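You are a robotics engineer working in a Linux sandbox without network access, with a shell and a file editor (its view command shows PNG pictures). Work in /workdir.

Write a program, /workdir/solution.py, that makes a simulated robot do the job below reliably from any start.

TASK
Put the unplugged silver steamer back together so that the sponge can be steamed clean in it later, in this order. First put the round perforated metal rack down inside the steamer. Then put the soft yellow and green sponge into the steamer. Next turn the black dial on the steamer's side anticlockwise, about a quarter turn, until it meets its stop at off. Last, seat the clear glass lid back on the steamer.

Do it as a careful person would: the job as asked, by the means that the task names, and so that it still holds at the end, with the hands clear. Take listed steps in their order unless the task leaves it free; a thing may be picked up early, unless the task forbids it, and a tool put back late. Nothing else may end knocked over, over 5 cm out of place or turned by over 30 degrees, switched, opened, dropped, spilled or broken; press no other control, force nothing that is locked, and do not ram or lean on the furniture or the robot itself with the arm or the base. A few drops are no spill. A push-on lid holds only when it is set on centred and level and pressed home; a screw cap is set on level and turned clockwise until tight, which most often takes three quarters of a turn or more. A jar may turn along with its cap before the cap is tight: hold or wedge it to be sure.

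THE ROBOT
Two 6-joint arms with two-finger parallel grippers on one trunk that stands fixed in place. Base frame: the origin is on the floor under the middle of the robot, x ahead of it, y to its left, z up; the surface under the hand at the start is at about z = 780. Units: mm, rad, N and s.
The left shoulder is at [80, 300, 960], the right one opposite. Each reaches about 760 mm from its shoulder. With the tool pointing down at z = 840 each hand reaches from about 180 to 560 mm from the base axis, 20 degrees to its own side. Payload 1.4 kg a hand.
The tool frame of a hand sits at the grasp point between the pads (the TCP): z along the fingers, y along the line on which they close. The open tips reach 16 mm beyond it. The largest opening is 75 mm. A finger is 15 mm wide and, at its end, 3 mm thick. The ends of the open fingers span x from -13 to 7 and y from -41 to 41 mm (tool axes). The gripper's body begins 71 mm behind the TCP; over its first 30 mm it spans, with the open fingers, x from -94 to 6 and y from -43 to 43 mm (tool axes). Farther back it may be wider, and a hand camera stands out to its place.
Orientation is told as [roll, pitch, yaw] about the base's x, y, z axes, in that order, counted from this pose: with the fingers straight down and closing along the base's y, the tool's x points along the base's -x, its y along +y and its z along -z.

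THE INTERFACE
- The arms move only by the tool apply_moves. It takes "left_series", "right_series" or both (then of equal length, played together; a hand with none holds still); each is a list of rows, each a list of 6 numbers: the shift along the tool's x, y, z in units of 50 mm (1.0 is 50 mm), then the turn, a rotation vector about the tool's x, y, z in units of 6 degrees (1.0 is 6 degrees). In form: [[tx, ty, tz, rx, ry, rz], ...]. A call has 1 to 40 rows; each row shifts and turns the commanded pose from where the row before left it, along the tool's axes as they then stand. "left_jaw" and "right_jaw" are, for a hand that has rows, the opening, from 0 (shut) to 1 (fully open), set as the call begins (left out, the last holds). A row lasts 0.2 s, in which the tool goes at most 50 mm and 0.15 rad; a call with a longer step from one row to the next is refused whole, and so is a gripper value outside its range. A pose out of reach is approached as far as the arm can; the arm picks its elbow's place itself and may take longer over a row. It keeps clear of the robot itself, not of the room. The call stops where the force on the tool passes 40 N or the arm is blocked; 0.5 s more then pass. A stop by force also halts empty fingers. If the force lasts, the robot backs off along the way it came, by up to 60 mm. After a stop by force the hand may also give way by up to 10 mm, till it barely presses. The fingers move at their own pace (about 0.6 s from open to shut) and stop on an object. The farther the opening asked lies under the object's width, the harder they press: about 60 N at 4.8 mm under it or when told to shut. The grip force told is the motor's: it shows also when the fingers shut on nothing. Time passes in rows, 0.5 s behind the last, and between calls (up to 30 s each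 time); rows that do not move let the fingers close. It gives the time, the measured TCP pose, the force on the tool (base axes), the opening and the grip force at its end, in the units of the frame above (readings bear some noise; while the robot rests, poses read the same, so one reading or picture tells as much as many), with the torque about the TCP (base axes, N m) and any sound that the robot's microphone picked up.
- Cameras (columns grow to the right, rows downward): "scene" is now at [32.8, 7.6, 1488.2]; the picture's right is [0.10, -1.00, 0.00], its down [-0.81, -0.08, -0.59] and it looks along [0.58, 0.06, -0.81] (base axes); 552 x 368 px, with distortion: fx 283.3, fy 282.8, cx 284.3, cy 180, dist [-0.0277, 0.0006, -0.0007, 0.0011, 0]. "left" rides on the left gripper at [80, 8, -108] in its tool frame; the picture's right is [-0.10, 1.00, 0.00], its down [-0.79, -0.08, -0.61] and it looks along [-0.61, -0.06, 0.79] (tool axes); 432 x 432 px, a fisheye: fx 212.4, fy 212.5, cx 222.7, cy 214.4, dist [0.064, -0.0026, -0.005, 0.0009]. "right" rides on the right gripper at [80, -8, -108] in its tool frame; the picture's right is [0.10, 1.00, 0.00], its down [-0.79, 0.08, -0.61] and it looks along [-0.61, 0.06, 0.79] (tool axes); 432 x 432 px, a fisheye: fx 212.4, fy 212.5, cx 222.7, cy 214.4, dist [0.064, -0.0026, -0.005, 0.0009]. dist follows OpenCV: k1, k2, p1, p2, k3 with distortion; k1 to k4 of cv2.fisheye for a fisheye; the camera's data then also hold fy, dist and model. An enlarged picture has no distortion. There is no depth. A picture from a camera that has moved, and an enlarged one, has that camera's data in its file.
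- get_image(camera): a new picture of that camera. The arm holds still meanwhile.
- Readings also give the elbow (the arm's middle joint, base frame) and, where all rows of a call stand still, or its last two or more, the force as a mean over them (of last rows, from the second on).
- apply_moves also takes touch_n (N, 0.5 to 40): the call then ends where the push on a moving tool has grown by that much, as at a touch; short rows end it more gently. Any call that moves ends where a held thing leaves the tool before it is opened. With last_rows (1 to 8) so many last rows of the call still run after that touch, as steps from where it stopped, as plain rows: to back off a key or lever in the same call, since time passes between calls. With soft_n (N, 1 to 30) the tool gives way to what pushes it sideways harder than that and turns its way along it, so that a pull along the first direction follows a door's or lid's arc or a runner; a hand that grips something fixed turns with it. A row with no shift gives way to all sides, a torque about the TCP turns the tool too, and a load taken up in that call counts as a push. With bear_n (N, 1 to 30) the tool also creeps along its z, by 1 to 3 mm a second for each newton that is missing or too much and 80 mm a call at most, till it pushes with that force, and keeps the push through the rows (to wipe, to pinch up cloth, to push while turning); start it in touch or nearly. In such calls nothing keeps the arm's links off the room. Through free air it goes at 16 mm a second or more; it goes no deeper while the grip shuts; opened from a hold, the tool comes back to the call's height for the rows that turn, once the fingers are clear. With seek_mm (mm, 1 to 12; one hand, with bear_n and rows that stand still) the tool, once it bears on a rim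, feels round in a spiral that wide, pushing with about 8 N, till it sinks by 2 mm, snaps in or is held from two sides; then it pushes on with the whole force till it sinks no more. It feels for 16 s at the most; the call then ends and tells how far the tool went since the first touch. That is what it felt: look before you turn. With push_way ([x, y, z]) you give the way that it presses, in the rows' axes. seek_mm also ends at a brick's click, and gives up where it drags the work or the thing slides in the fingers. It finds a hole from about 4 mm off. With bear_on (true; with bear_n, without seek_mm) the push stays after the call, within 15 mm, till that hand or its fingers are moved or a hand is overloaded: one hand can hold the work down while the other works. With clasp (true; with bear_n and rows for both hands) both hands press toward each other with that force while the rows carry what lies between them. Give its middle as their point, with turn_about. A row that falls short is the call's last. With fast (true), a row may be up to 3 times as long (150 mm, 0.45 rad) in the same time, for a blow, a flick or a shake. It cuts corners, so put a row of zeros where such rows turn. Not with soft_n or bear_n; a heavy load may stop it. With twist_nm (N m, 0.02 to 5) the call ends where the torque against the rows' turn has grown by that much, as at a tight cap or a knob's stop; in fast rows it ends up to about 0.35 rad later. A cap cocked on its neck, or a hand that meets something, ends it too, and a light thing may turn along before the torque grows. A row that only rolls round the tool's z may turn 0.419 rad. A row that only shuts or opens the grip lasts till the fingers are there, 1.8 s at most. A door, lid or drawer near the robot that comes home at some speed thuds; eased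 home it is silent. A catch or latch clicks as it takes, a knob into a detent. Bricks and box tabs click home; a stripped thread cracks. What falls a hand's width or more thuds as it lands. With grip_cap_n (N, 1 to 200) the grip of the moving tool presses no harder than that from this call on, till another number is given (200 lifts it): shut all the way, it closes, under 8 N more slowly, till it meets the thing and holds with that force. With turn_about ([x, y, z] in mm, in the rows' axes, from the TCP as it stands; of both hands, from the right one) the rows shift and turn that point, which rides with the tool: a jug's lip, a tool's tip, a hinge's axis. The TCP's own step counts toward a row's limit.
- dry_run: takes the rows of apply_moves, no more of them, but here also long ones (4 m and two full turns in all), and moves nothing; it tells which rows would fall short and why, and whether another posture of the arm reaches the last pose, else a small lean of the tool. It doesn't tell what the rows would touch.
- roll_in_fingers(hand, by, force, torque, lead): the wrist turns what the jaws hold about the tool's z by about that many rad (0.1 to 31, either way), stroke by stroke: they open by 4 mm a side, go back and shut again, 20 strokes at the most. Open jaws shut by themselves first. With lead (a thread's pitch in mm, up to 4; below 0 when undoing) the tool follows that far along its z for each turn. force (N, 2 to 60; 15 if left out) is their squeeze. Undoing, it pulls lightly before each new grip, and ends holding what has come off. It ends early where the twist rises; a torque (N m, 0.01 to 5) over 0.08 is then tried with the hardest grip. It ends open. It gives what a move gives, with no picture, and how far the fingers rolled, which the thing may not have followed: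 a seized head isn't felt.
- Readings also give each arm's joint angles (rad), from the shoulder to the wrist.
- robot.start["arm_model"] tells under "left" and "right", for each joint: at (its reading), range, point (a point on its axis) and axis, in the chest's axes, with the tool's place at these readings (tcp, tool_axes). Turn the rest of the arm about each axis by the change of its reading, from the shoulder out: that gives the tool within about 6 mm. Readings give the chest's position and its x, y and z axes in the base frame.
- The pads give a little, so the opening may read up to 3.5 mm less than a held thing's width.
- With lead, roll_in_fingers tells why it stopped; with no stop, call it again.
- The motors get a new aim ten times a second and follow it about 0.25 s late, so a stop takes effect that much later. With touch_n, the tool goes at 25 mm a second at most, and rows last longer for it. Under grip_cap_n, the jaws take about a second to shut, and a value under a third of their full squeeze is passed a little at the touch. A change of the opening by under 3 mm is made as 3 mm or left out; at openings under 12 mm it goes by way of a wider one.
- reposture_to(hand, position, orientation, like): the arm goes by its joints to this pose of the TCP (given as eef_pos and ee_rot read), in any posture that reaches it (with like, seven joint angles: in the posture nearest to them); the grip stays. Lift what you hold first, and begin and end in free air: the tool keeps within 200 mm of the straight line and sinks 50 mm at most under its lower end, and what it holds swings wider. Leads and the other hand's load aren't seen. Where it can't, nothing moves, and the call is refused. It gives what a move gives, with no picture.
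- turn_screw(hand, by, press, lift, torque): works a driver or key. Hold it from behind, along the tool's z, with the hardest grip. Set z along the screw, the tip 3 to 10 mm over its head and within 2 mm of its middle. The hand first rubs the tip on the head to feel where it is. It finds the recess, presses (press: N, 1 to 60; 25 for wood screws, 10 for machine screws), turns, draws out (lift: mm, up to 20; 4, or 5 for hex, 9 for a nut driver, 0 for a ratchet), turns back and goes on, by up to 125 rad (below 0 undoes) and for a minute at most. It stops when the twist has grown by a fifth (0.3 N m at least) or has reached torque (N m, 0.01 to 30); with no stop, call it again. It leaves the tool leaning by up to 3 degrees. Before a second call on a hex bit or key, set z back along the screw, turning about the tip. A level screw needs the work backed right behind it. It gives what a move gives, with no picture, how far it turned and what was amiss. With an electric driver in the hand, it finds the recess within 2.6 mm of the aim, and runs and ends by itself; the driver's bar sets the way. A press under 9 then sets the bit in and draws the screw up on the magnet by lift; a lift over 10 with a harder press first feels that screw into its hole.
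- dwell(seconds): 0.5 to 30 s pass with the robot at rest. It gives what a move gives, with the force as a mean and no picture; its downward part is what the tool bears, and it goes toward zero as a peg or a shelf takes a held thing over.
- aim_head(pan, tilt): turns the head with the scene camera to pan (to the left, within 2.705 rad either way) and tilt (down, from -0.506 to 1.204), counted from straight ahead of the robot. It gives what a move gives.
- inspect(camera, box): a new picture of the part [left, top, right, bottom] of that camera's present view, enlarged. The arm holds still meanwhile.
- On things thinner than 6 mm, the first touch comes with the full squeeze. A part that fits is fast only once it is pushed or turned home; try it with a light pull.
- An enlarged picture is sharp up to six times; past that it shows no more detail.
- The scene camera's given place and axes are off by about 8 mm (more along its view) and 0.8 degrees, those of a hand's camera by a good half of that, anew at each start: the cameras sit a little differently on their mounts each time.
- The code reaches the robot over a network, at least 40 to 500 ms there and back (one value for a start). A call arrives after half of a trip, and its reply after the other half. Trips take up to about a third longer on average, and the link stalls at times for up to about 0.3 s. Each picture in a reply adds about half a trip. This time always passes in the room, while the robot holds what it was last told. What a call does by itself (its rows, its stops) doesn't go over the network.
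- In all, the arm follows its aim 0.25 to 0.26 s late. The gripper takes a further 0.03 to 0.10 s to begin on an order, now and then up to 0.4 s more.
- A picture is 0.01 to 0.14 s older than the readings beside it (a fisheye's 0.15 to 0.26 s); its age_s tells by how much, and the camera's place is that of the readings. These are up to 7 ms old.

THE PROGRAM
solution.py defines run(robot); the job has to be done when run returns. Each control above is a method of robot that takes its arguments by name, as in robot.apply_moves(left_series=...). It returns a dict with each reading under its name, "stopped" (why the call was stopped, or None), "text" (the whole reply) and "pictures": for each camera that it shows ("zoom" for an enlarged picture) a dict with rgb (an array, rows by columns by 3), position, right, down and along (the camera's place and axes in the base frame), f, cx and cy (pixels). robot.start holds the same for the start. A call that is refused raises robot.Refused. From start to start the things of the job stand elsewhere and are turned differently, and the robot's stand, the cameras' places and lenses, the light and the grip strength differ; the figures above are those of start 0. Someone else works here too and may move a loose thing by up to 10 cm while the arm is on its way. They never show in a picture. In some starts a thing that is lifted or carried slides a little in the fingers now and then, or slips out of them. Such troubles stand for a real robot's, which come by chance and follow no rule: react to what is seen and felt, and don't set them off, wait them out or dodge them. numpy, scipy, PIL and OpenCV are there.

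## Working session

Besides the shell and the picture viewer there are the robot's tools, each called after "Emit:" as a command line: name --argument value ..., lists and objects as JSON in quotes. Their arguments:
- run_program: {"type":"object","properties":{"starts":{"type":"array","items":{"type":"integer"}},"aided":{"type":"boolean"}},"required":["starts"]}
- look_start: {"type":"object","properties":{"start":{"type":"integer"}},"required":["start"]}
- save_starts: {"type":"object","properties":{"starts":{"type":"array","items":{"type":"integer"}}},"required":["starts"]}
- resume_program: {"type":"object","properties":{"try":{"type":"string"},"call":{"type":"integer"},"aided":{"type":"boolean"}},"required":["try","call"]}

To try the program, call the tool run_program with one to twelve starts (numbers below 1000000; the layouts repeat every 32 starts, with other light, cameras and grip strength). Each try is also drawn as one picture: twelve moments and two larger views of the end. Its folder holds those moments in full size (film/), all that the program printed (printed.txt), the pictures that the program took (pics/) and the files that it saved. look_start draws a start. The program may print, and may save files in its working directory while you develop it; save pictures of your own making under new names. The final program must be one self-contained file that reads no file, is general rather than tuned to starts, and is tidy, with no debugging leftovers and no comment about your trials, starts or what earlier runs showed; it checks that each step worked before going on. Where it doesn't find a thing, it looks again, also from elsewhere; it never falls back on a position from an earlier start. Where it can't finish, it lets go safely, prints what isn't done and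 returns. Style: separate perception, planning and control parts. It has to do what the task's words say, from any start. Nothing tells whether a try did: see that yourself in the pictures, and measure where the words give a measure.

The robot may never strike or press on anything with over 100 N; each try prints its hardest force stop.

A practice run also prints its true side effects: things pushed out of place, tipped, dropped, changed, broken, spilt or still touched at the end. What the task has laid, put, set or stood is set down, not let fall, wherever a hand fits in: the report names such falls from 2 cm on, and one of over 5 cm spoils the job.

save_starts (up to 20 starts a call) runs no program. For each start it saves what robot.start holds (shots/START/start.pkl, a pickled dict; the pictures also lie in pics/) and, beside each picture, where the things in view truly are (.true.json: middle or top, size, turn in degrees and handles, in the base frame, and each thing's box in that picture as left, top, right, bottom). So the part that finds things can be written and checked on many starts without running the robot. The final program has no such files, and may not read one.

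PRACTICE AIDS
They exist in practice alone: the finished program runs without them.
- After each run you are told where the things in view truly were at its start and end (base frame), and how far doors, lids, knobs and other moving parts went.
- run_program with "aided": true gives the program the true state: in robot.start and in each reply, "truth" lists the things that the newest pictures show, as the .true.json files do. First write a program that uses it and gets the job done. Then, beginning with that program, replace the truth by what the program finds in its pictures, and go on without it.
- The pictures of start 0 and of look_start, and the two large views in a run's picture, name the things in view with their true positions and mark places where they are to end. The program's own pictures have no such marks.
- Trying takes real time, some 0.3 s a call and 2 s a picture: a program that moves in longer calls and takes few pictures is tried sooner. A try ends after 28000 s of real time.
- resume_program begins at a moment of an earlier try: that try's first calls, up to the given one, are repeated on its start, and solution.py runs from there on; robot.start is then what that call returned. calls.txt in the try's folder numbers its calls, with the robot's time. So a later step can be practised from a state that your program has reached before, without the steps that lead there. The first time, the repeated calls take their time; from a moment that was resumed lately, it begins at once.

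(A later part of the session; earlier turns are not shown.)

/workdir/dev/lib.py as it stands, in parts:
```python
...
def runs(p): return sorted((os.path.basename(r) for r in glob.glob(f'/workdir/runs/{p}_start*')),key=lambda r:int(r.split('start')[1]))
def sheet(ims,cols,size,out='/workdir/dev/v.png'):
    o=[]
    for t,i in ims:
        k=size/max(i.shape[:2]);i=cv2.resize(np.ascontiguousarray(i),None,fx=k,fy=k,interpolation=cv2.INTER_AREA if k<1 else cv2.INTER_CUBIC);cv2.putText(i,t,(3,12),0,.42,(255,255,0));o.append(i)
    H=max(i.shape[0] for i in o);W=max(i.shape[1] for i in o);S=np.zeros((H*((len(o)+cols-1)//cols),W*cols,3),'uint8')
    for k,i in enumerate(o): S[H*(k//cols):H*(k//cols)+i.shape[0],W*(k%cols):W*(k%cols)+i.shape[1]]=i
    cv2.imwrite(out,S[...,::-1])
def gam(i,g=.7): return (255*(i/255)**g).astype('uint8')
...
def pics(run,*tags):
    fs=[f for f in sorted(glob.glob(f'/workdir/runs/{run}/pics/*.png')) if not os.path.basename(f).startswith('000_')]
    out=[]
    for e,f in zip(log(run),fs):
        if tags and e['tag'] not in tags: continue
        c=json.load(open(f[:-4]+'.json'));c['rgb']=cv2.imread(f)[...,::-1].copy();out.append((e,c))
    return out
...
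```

```bash
cd /workdir; cat dev/e5.py; cat dev/t5.py; cat dev/t4.py
```

```text
def plan_insert(arm,pot,yaw,c,Rr,theta_want=60):
    S=arm.spheres(3);RS=rack_spheres();RP=c+RS[:,:3]@Rr.T
    def common(q):
        p,R,P,r=arm.body(q,S);C=p+R@c;n=R@Rr[:,2];E=p[:,None]+RP@R.transpose(0,2,1)
        return C,n,E,np.c_[2*np.minimum(pot_distance(P,pot,yaw)-r-11,0),1.5*np.minimum(pot_distance(E,pot,yaw)-RS[:,3]-8,0)]
    def mk(lift):
      def res(q):
        C,n,E,hinge=common(q);th=np.degrees(np.arccos(np.clip(n[:,2],-1,1)))
        gap=C[:,2]-80*np.sin(np.radians(np.minimum(th,90)))-FLOOR_Z-lift
        return np.c_[.7*gap,.25*(th-theta_want),12*(n[:,0]+.55),np.maximum(th-82,0),.2*(C-pot)[:,:2],hinge]
      return res
    q=arm.seeds(pot,12);q[:,5]=np.linspace(-.6,.6,12)
    q,_=arm.solve(mk(100),q,10);q,cost=arm.solve(mk(0),q,50)
    path=[q[0]];C0,n0,_,_=common(q[:1]);print('release cost',cost[0],C0-pot,np.degrees(np.arccos(n0[0,2])),'high az',np.degrees(np.arctan2(-n0[0,1],-n0[0,0])),describe(arm.pose(q[0])[1]))
    for z in np.arange(C0[0,2]+20,RIM_Z+125,20):
        def res(q):
            C,n,E,hinge=common(q)
            return np.c_[C[:,2]-z,.6*(C-C0)[:,:2],60*(n-n0),25*(q-path[-1]),hinge]
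        q,cost=arm.solve(res,path[-1],20);path.append(q[0])
    print('top cost',cost[0],describe(arm.pose(q[0])[1]))
    return path[::-1]
def plan_push(arm,pot,yaw,az,depths,rho):
    S=arm.spheres(0);out=[]
    def mk(t,wz,prev=None):
      def res(q):
        p,R,P,r=arm.body(q,S);tip=p+15*R[:,:,2]
        return np.c_[(tip-t)*[1,1,wz],2*np.minimum(pot_distance(P,pot,yaw)-r-9,0),(q-(q if prev is None else prev))*15]
      return res
    T=[np.r_[pot[:2],RIM_Z-d]+heading(az)*r for d,r in zip(depths,rho)]
    q=arm.seeds(pot,14);q,_=arm.solve(mk(T[0],1),q,10);q,cost=arm.solve(mk(T[-1],.3),q,50);out=[q[0]]
    for t in T[-2::-1]:
        q,cost=arm.solve(mk(t,.6,out[-1]),out[-1],25);out.append(q[0])
    out=out[::-1]
    for q,t in zip(out,T):
        p,R=arm.pose(q);print('  push',p+15*R[:,2]-t,describe(R))
    return out
def run(robot):
    link=Link(robot);H=Hand(link,'right');arm=H.arm
    t=true(link,'steaming rack',robot.start);rk=np.array(t['centre']);rk[2]=839;leg=rad(t['yaw']+17.2)
    t=true(link,'food steamer',robot.start);pot=np.array(t['centre']);yaw=rad(t['yaw'])
    rad_az=math.atan2(rk[1]+300,rk[0]-60)
    az=leg+math.pi+rad(-20)*-1*-1
    az=leg+math.pi+rad(LEGOFF)
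    az=(az-rad_az+rad(50))%rad(120)+rad_az-rad(50)
    legaz=az-math.pi-rad(LEGOFF)
    c=60*np.array([math.sin(rad(OFF)),0,math.cos(rad(OFF))])
    flat=tool_axes(az,0,rad(90));Rr=flat.T@np.c_[heading(legaz),heading(legaz+math.pi/2),UP]
    print('az',np.degrees(az),'leg in tool',c+57.5*Rr[:,0])
    g=rk-flat@c
    for el in(8,12,16,20,24):
        R=tool_axes(az,rad(el),rad(90));q,e=arm.ik(g-heading(az)*50,R)
        if e<1:break
    p,R0=H.pose();H.follow([(p+UP*80,R0)],tag='up')
    q1,e=arm.ik(g-heading(az)*55+UP*90,R,q);H.go_joints(q1,jaw=40,tag='above')
    H.follow([(g-heading(az)*55-UP*5,R)],tag='pre')
    H.follow([H.trimmed(g-UP*7,R)],step=15,tag='at')
    H.follow([(H.aim[0]+UP*2*el*.6,R)]*3,step=10,jaw=0,tag='shut')
    true(link,'steaming rack')
    H.follow([(H.aim[0]+UP*290,tool_axes(az,rad(5),rad(90)))],step=25,tag='lift')
    def inhand(tag):
        r=zoom(link,H.pose()[0]+H.pose()[1]@c,120,tag);t=true(link,'steaming rack',r);p,R=H.pose()
        cc=R.T@(np.array(t['centre'])-p)+29*Rr[:,2];print('   centre in tool',cc);return cc
    c1=inhand('lifted')
    path=plan_insert(arm,pot,yaw,c1,Rr)
    H.go_joints(path[0],tag='hover')
    c2=inhand('hover')
    path=plan_insert(arm,pot,yaw,c2,Rr)
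    H.joint_path(path[:2],step=12,tag='d0');inhand('d0')
    for k in range(2,len(path),3):
        H.follow([H.trimmed(*arm.pose(q)) for q in path[k:k+3]],step=10,tag='d');inhand('d%d'%k)
    n=len(path)//2
    for k in range(2):
        H.follow([(H.aim[0]-UP*7,H.aim[1])],step=5,tag='down');inhand('down')
    H.follow([H.aim]*3,jaw=14,tag='open');true(link,'steaming rack')
    H.follow([H.aim]*2,jaw=30,tag='open');true(link,'steaming rack')
    H.joint_path(path[-3:n-1:-1],step=12,tag='out');true(link,'steaming rack',zoom(link,pot+UP*100,120,'out'))
    H.joint_path(path[n::-1],jaw=0,tag='out')
    t=true(link,'steaming rack');d=np.array(t['centre'])-pot
    n0=arm.pose(path[-1])[1]@Rr[:,2];haz=math.atan2(-n0[1],-n0[0]);print('high az planned',np.degrees(haz),'offset az',np.degrees(math.atan2(d[1],d[0])))
    haz=math.atan2(d[1],d[0])
    H.go_joints(arm.ik(np.array([400,-350,1050]),tool_axes(0,1,0))[0])
    zoom(link,pot+UP*100,120,'leaning')
    H=Hand(link,'left');arm=H.arm
    qs=plan_push(arm,pot,yaw,haz,[-40,0,40,70,80,88,95,102,110],[20,20,35,55,62,62,62,62,62])
    H.follow([(H.aim[0]+UP*150,tool_axes(0,1,0))],jaw=0)
    H.go_joints(qs[0],tag='pushtop');shot(link,'left','pushtop')
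    for k in range(3,len(qs)):
        H.joint_path(qs[1:3],step=15,tag='in')
        H.follow([H.trimmed(*arm.pose(q)) for q in qs[3:k+1]],step=10,tag='push');true(link,'steaming rack',shot(link,'scene',''))
        H.joint_path(qs[:k][::-1],step=15,tag='back');true(link,'steaming rack',shot(link,'scene',''))
        link.call('dwell',seconds=5)
        if true(link,'steaming rack',shot(link,'scene',''))['tilt']<3: break
    zoom(link,pot+UP*100,120,'pushed')
LEGOFF=-8;OFF=35
from lib import *
globals().update(load('a_base.py','b_see.py','c_plan.py','d_hand.py','hooks.py'))
np.set_printoptions(precision=1)
def reading(R,h): return frame(R[h+'_eef_pos'],Rotation.from_euler('xyz',R[h+'_ee_rot']).as_matrix()*[-1,1,-1])
def model(p,o):
    out=[]
    for s in(-1,1):
        f=lambda x,t,z:(x,s*(o/2+t),z)
        out+=[segment(f(7,0,14),f(7,0,-50),14),segment(f(7,p[0],14),f(7,p[1],-14),10),segment(f(7,p[2],-22),f(7,p[3],-52),10),
              segment(f(p[4],0,14),f(p[5],0,-12),6),segment(f(7,0.3,p[6]),f(7,2.2,p[6]),2)]
    return np.vstack(out)
p=np.r_[2.5,7,10,26,-7,-30,15.5]
V=[]
for s in range(12):
    d=start(s)
    for h in('left','right'): V.append([View(d['pictures'][h]),reading(d,h),d[h+'_opening'],s,h])
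for r in runs('011')[:4]:
    for e,c in pics(r,'hpot','hrack','hsponge','hlid'):
        h=e['args']['camera'];V.append([View(c),reading(e['readings'],h),e['readings'][h+'_opening'],int(r[9:]),h])
for it,blur in enumerate((2,1.3,1.3)):
    for v in V: v[5:]=refine(v[0],model(p,v[2]),v[1],3,0,(8,4,2,1.3))
    p,q=search(lambda P:np.array([np.mean([v[0].support(v[5][None],model(x,v[2]),blur)[0] for v in V]) for x in P]),p,[.7,1,1.5,2,2,4,1],rounds=8,count=48)
    D=np.array([origin(np.linalg.inv(v[1])@v[5]) for v in V]);print(it,'%.2f'%q,p,D[:24].mean(0),D[:24].std(0))
for v,d in sorted(zip(V,D),key=lambda a:(a[0][3],a[0][4])):
    if v[3]<4: print(v[3],v[4][0],int(v[2]),d,'%.2f'%v[6],end=' | ')
sheet([(str(v[3]),draw(v[0],v[5],model(p,v[2]),k=3)[480:1000,200:1100]) for v in V[:3]+V[24:30]],3,620)
from lib import *
globals().update(load('a_base.py','b_see.py','c_plan.py','d_hand.py','hooks.py'))
np.set_printoptions(precision=2)
CORR=pickle.load(open('corr.pkl','rb'));name='steamer'
def model(p,eye):
    a=np.arange(120)*np.pi/60;e=heading(a);R=p[0]-1.46*np.cos(4*a)
    m=e*R[:,None]+Z*p[1];t=heading(a+np.pi/2)*R[:,None]+e*(5.84*np.sin(4*a))[:,None]
    d=eye-m;n=unit(np.c_[d[:,2],-(d*e).sum(1)]);k=np.hypot(p[2]*n[:,0],p[3]*n[:,1])
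    off=(e*(p[2]**2*n[:,:1])+Z*(p[3]**2*n[:,1:]))/k[:,None]
    return np.vstack([strokes(m+off,t),strokes(m+e*p[4]+Z*p[5],t)])
p=np.r_[100.2,-.9,7,3,-7,0]
V=[]
for r in runs('011'):
    s=int(r.split('start')[1]);T0=truth_frame(name,truth(s,name))
    for e,c in pics(r,name,'hpot'):
        sc=e['tag']==name;v=View(c,CORR[s] if sc else np.eye(4));V.append([v,T0,T0,sc,s,origin(np.linalg.inv(T0)@v.camera)])
SC=[v for v in V if v[3]]
for it,blur in enumerate((3,1.5,1.3,1.3)):
    for v in V if it else SC:
        m=model(p,v[5])
        if v[3]: v[2],q1=refine(v[0],m,v[1],[2,2,.6],[0,0,.02],(4,2,1.3))
        else: v[2],q1=locate(v[0],m,v[1],35,.035)
        v[6:]=[q1]
    use=V if it else SC
    p,q=search(lambda P:np.array([np.mean([v[0].support(v[2][None],model(x,v[5]),blur)[0] for v in use]) for x in P]),p,[1,.1,1,1,1,1],rounds=10,count=56)
    print(it,'%.2f'%q,p,np.mean([origin(np.linalg.inv(v[1])@v[2]) for v in SC],0))
np.set_printoptions(precision=0)
for v in V: print(v[4],'%.2f'%v[6],origin(v[2])-origin(v[1]),np.degrees(turn_between(v[1],v[2])),end=' | ' if v is not V[-1] and not V[[id(x) for x in V].index(id(v))+1][3] else '\n')
sheet([(str(v[4]),draw(v[0],v[2],model(p,v[5]))) for v in V if not v[3]][:12],4,450)
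```

View /workdir/start0/pics/000_scene.png

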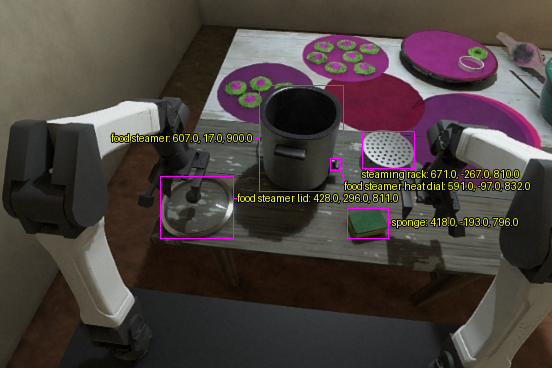

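```bash
cd /workdir/dev; cat > s1.py <<'E'
from lib import *
sheet([(r,c['rgb']) for r in runs('011') for e,c in pics(r,'all')],3,552)
E
python s1.py; cat t1.py t2.py t3.py | head -90
```

```text
from lib import *
import time
globals().update(load('a_base.py','b_see.py','c_plan.py','d_hand.py','hooks.py'))
CORR={}
for r in runs('011'):
    s=int(r.split('start')[1]);T0=truth_frame('rack',truth(s,'rack'))
    for e,c in pics(r,'rack','hrack'):
        t=time.time();v=View(c)
        T,s1=fit(v,RACK_EDGE,T0,12,[.04,.04,0],(8,4,2))
        ys=T@frame(axes=rotation(Z*np.radians(np.arange(-30,30,.7))[:,None]));T=ys[np.argmax(v.support(ys,RACK_HOLES,1.5))]
        T,s2=fit(v,RACK_OUTLINE,T,[2,2,4],[.02,.02,.02],(2,1),starts=1)
        print(s,e['tag'],'%.2f %.2f'%(s1,s2),origin(T)-origin(T0),np.degrees(turn_between(T0,T)),'%.1fs'%(time.time()-t),end=' | ' if e['tag']=='rack' else '\n')
        if e['tag']=='rack': CORR[s]=T0@np.linalg.inv(T)
pickle.dump(CORR,open('corr.pkl','wb'))
from lib import *
globals().update(load('a_base.py','b_see.py','c_plan.py','d_hand.py','hooks.py'))
CORR=pickle.load(open('corr.pkl','rb'))
ims=[];ims2=[]
A,Rr=np.meshgrid(np.radians(np.arange(-180,180,.4)),np.arange(120,75,-.33))
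for r in runs('011'):
    s=int(r.split('start')[1])
    e,c=pics(r,'steamer')[0];v=View(c,CORR[s]);T0=truth_frame('steamer',truth(s,'steamer'))
    T,q=refine(v,np.vstack([ring(89.5),ring(103,-3)]),T0,[3,3,0],0,(4,2));print(s,'pot',origin(T)-origin(T0),'%.2f'%q,end=' ')
    P=place(T,(heading(A)*Rr[...,None]));ims.append((r[4:],gam(255*v.sample(v.colour,P),.5)))
    e,c=pics(r,'lid')[0];v=View(c,CORR[s]);T0=truth_frame('lid',truth(s,'lid'))
    T,q=refine(v,np.vstack([ring(104,14),ring(21,60,30)]),T0,[3,3,0],0,(4,2));print('lid',origin(T)-origin(T0),'%.2f'%q)
    P=place(T0,(heading(A)*Rr[...,None])+Z*14);ims2.append((r[4:],gam(255*v.sample(v.colour,P),.6)))
o=[]
for a,b in zip(ims[:9],ims2): o+=[a,b]
sheet(o,2,900)
from lib import *
globals().update(load('a_base.py','b_see.py','c_plan.py','d_hand.py','hooks.py'))
np.set_printoptions(precision=2)
CORR=pickle.load(open('corr.pkl','rb'));name=sys.argv[1]
def wavy(radius,height,waves,count=90):
    def at(a):
        k=np.arange(1,1+len(waves)//2)[:,None]
        return heading(a)*(radius+waves[0::2]@np.cos(k*a)+waves[1::2]@np.sin(k*a))[:,None]+Z*height
    a=np.arange(count)*2*np.pi/count
    return strokes(at(a),at(a+.01)-at(a-.01))
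def model(p):
    o=[wavy(p[0],p[1],p[4:16]),wavy(p[2],p[3],p[4:16])]
    if name=='lid': o+=[ring(p[16],p[17],30,(p[18],p[19],0))]
    return np.vstack(o)
p=np.r_[101.5,-2,88,-1,[0]*12] if name=='steamer' else np.r_[103,12,92,18,[0]*12,21.5,58,0,0]
V=[]
for r in runs('011'):
    s=int(r.split('start')[1]);T0=truth_frame(name,truth(s,name))
    for e,c in pics(r,name,'hpot' if name=='steamer' else 'hlid'):
        if s==25 and e['tag']=='hlid': continue
        sc=e['tag']==name;V.append([View(c,CORR[s] if sc else np.eye(4)),T0,T0,sc,s])
def shape(p,blur,use,sp):
    return search(lambda P:np.array([np.mean([v[0].support(v[2][None],m,blur)[0] for v in use]) for m in map(model,P)]),p,sp,rounds=14,count=80)
SC=[v for v in V if v[3]];p0=p.copy()
sp=np.r_[[1.5]*4,[.8]*12,[1,2,1,1]][:len(p)]
for it,blur in enumerate((4,3,2,1.5,1.3,1.3)):
    use=SC if it<3 else V
    p,q=shape(p,blur,SC if it<=3 else V,sp*(1 if it<2 else .4));m=model(p)
    for v in use:
        if v[3]: v[2],q1=refine(v[0],m,v[1],[2,2,1],[0,0,.02],(4,2,1.3))
        else: v[2],q1=locate(v[0],m,v[1],35,.04)
        v[5:]=[q1]
    d=np.mean([origin(np.linalg.inv(v[1])@v[2]) for v in SC],0)
    print(it,'%.2f'%q,p,d)
for v in V: print(v[4],v[3],'%.2f'%v[5],origin(v[2])-origin(v[1]),np.degrees(turn_between(v[1],v[2])).round(1),end='\n' if v[3] else ' | ')
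sheet([(str(v[4]),draw(v[0],v[2],m)) for v in V[:3]+V[-3:]],3,600,f'v_{name}.png')
```

View /workdir/dev/v.png

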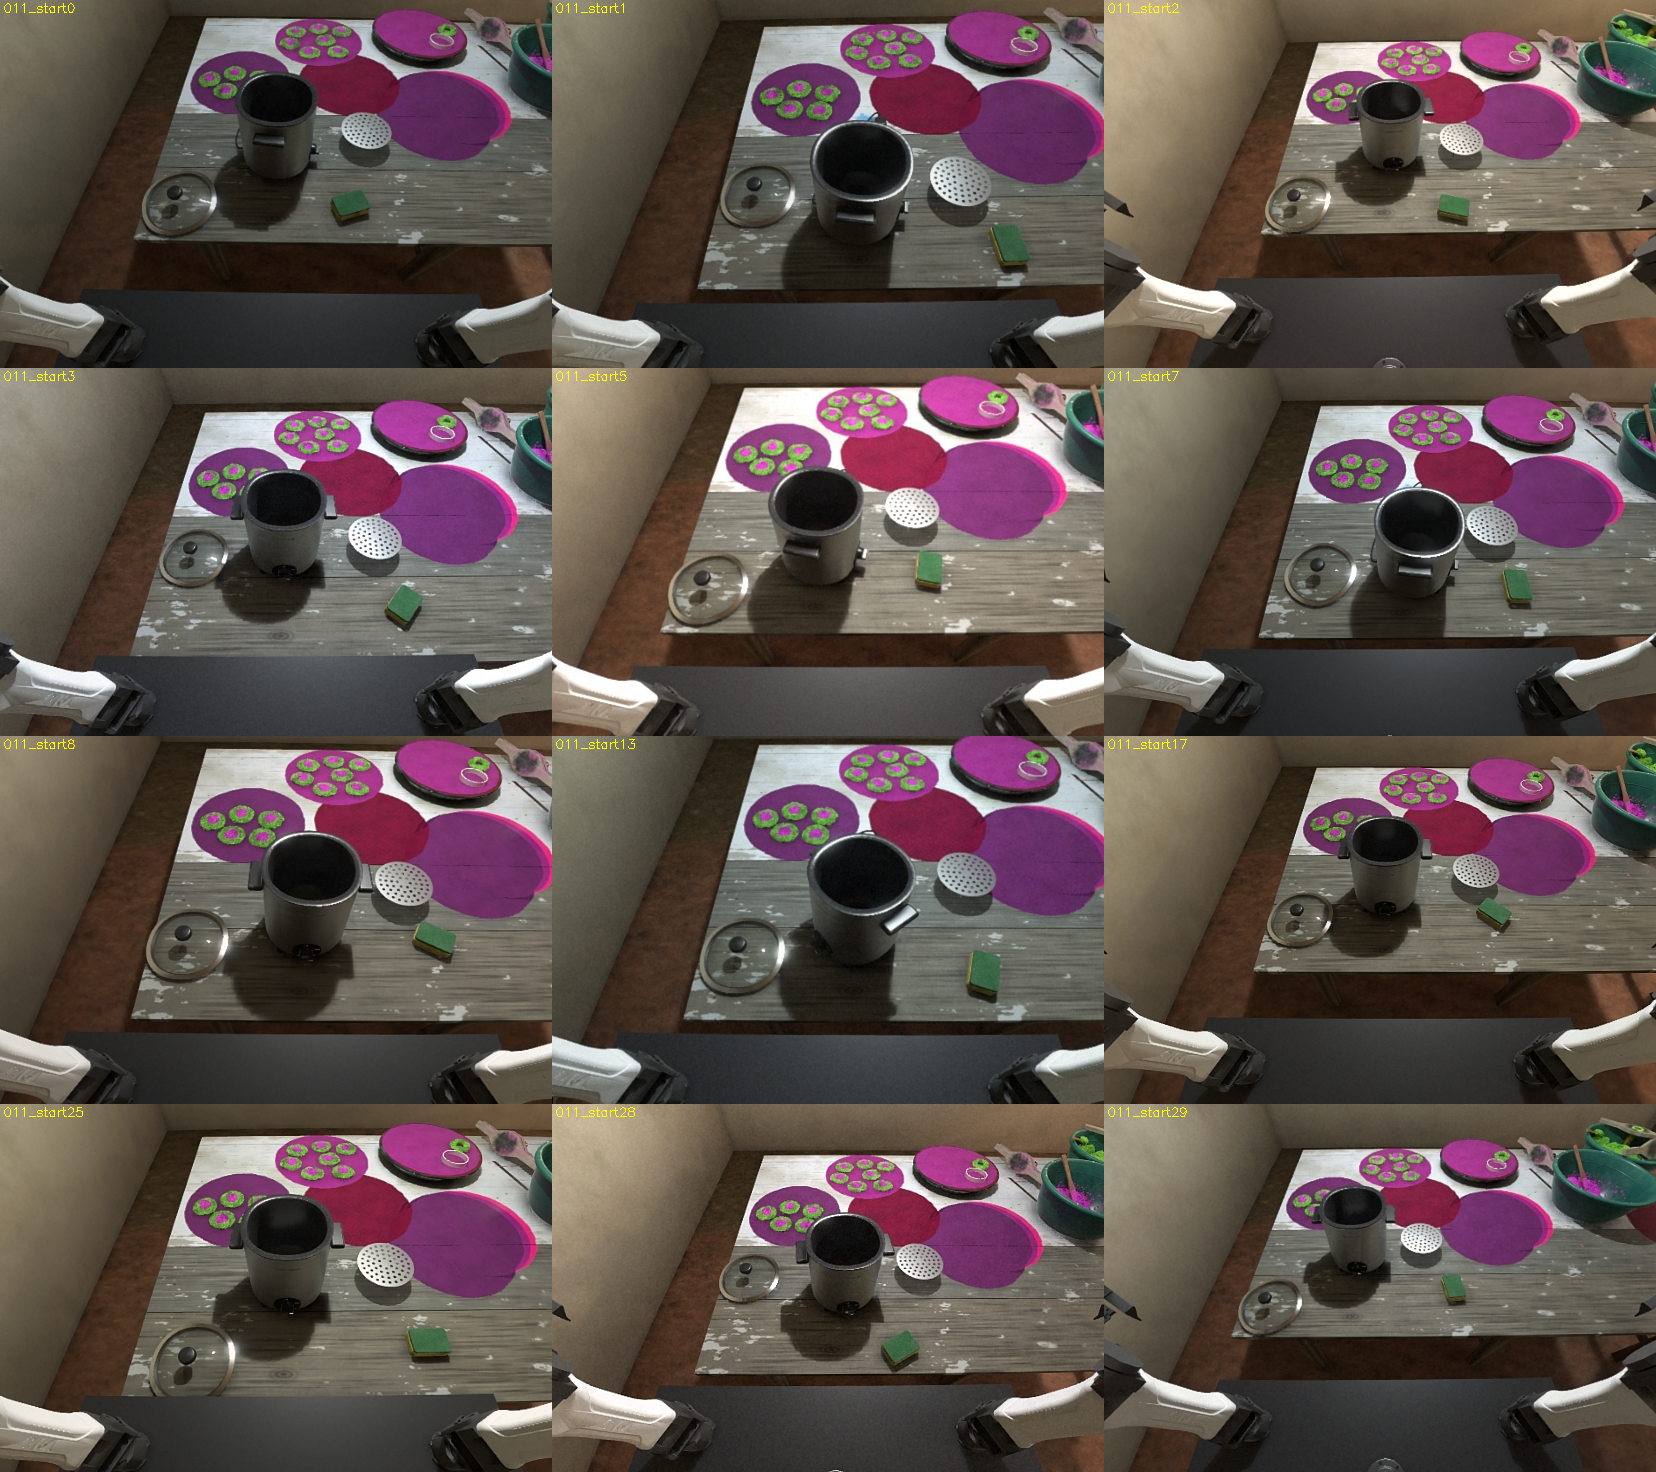

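```bash
cd /workdir/dev; cat > s1.py <<'E'
from lib import *
o=[]
for r in runs('011')[:5]:
    for e,c in pics(r,'rack','sponge','hsponge','hrack'):
        o.append((r[4:]+e['tag'],gam(c['rgb'])))
sheet(o,4,400)
E
python s1.py
```

```text
(no output)
```

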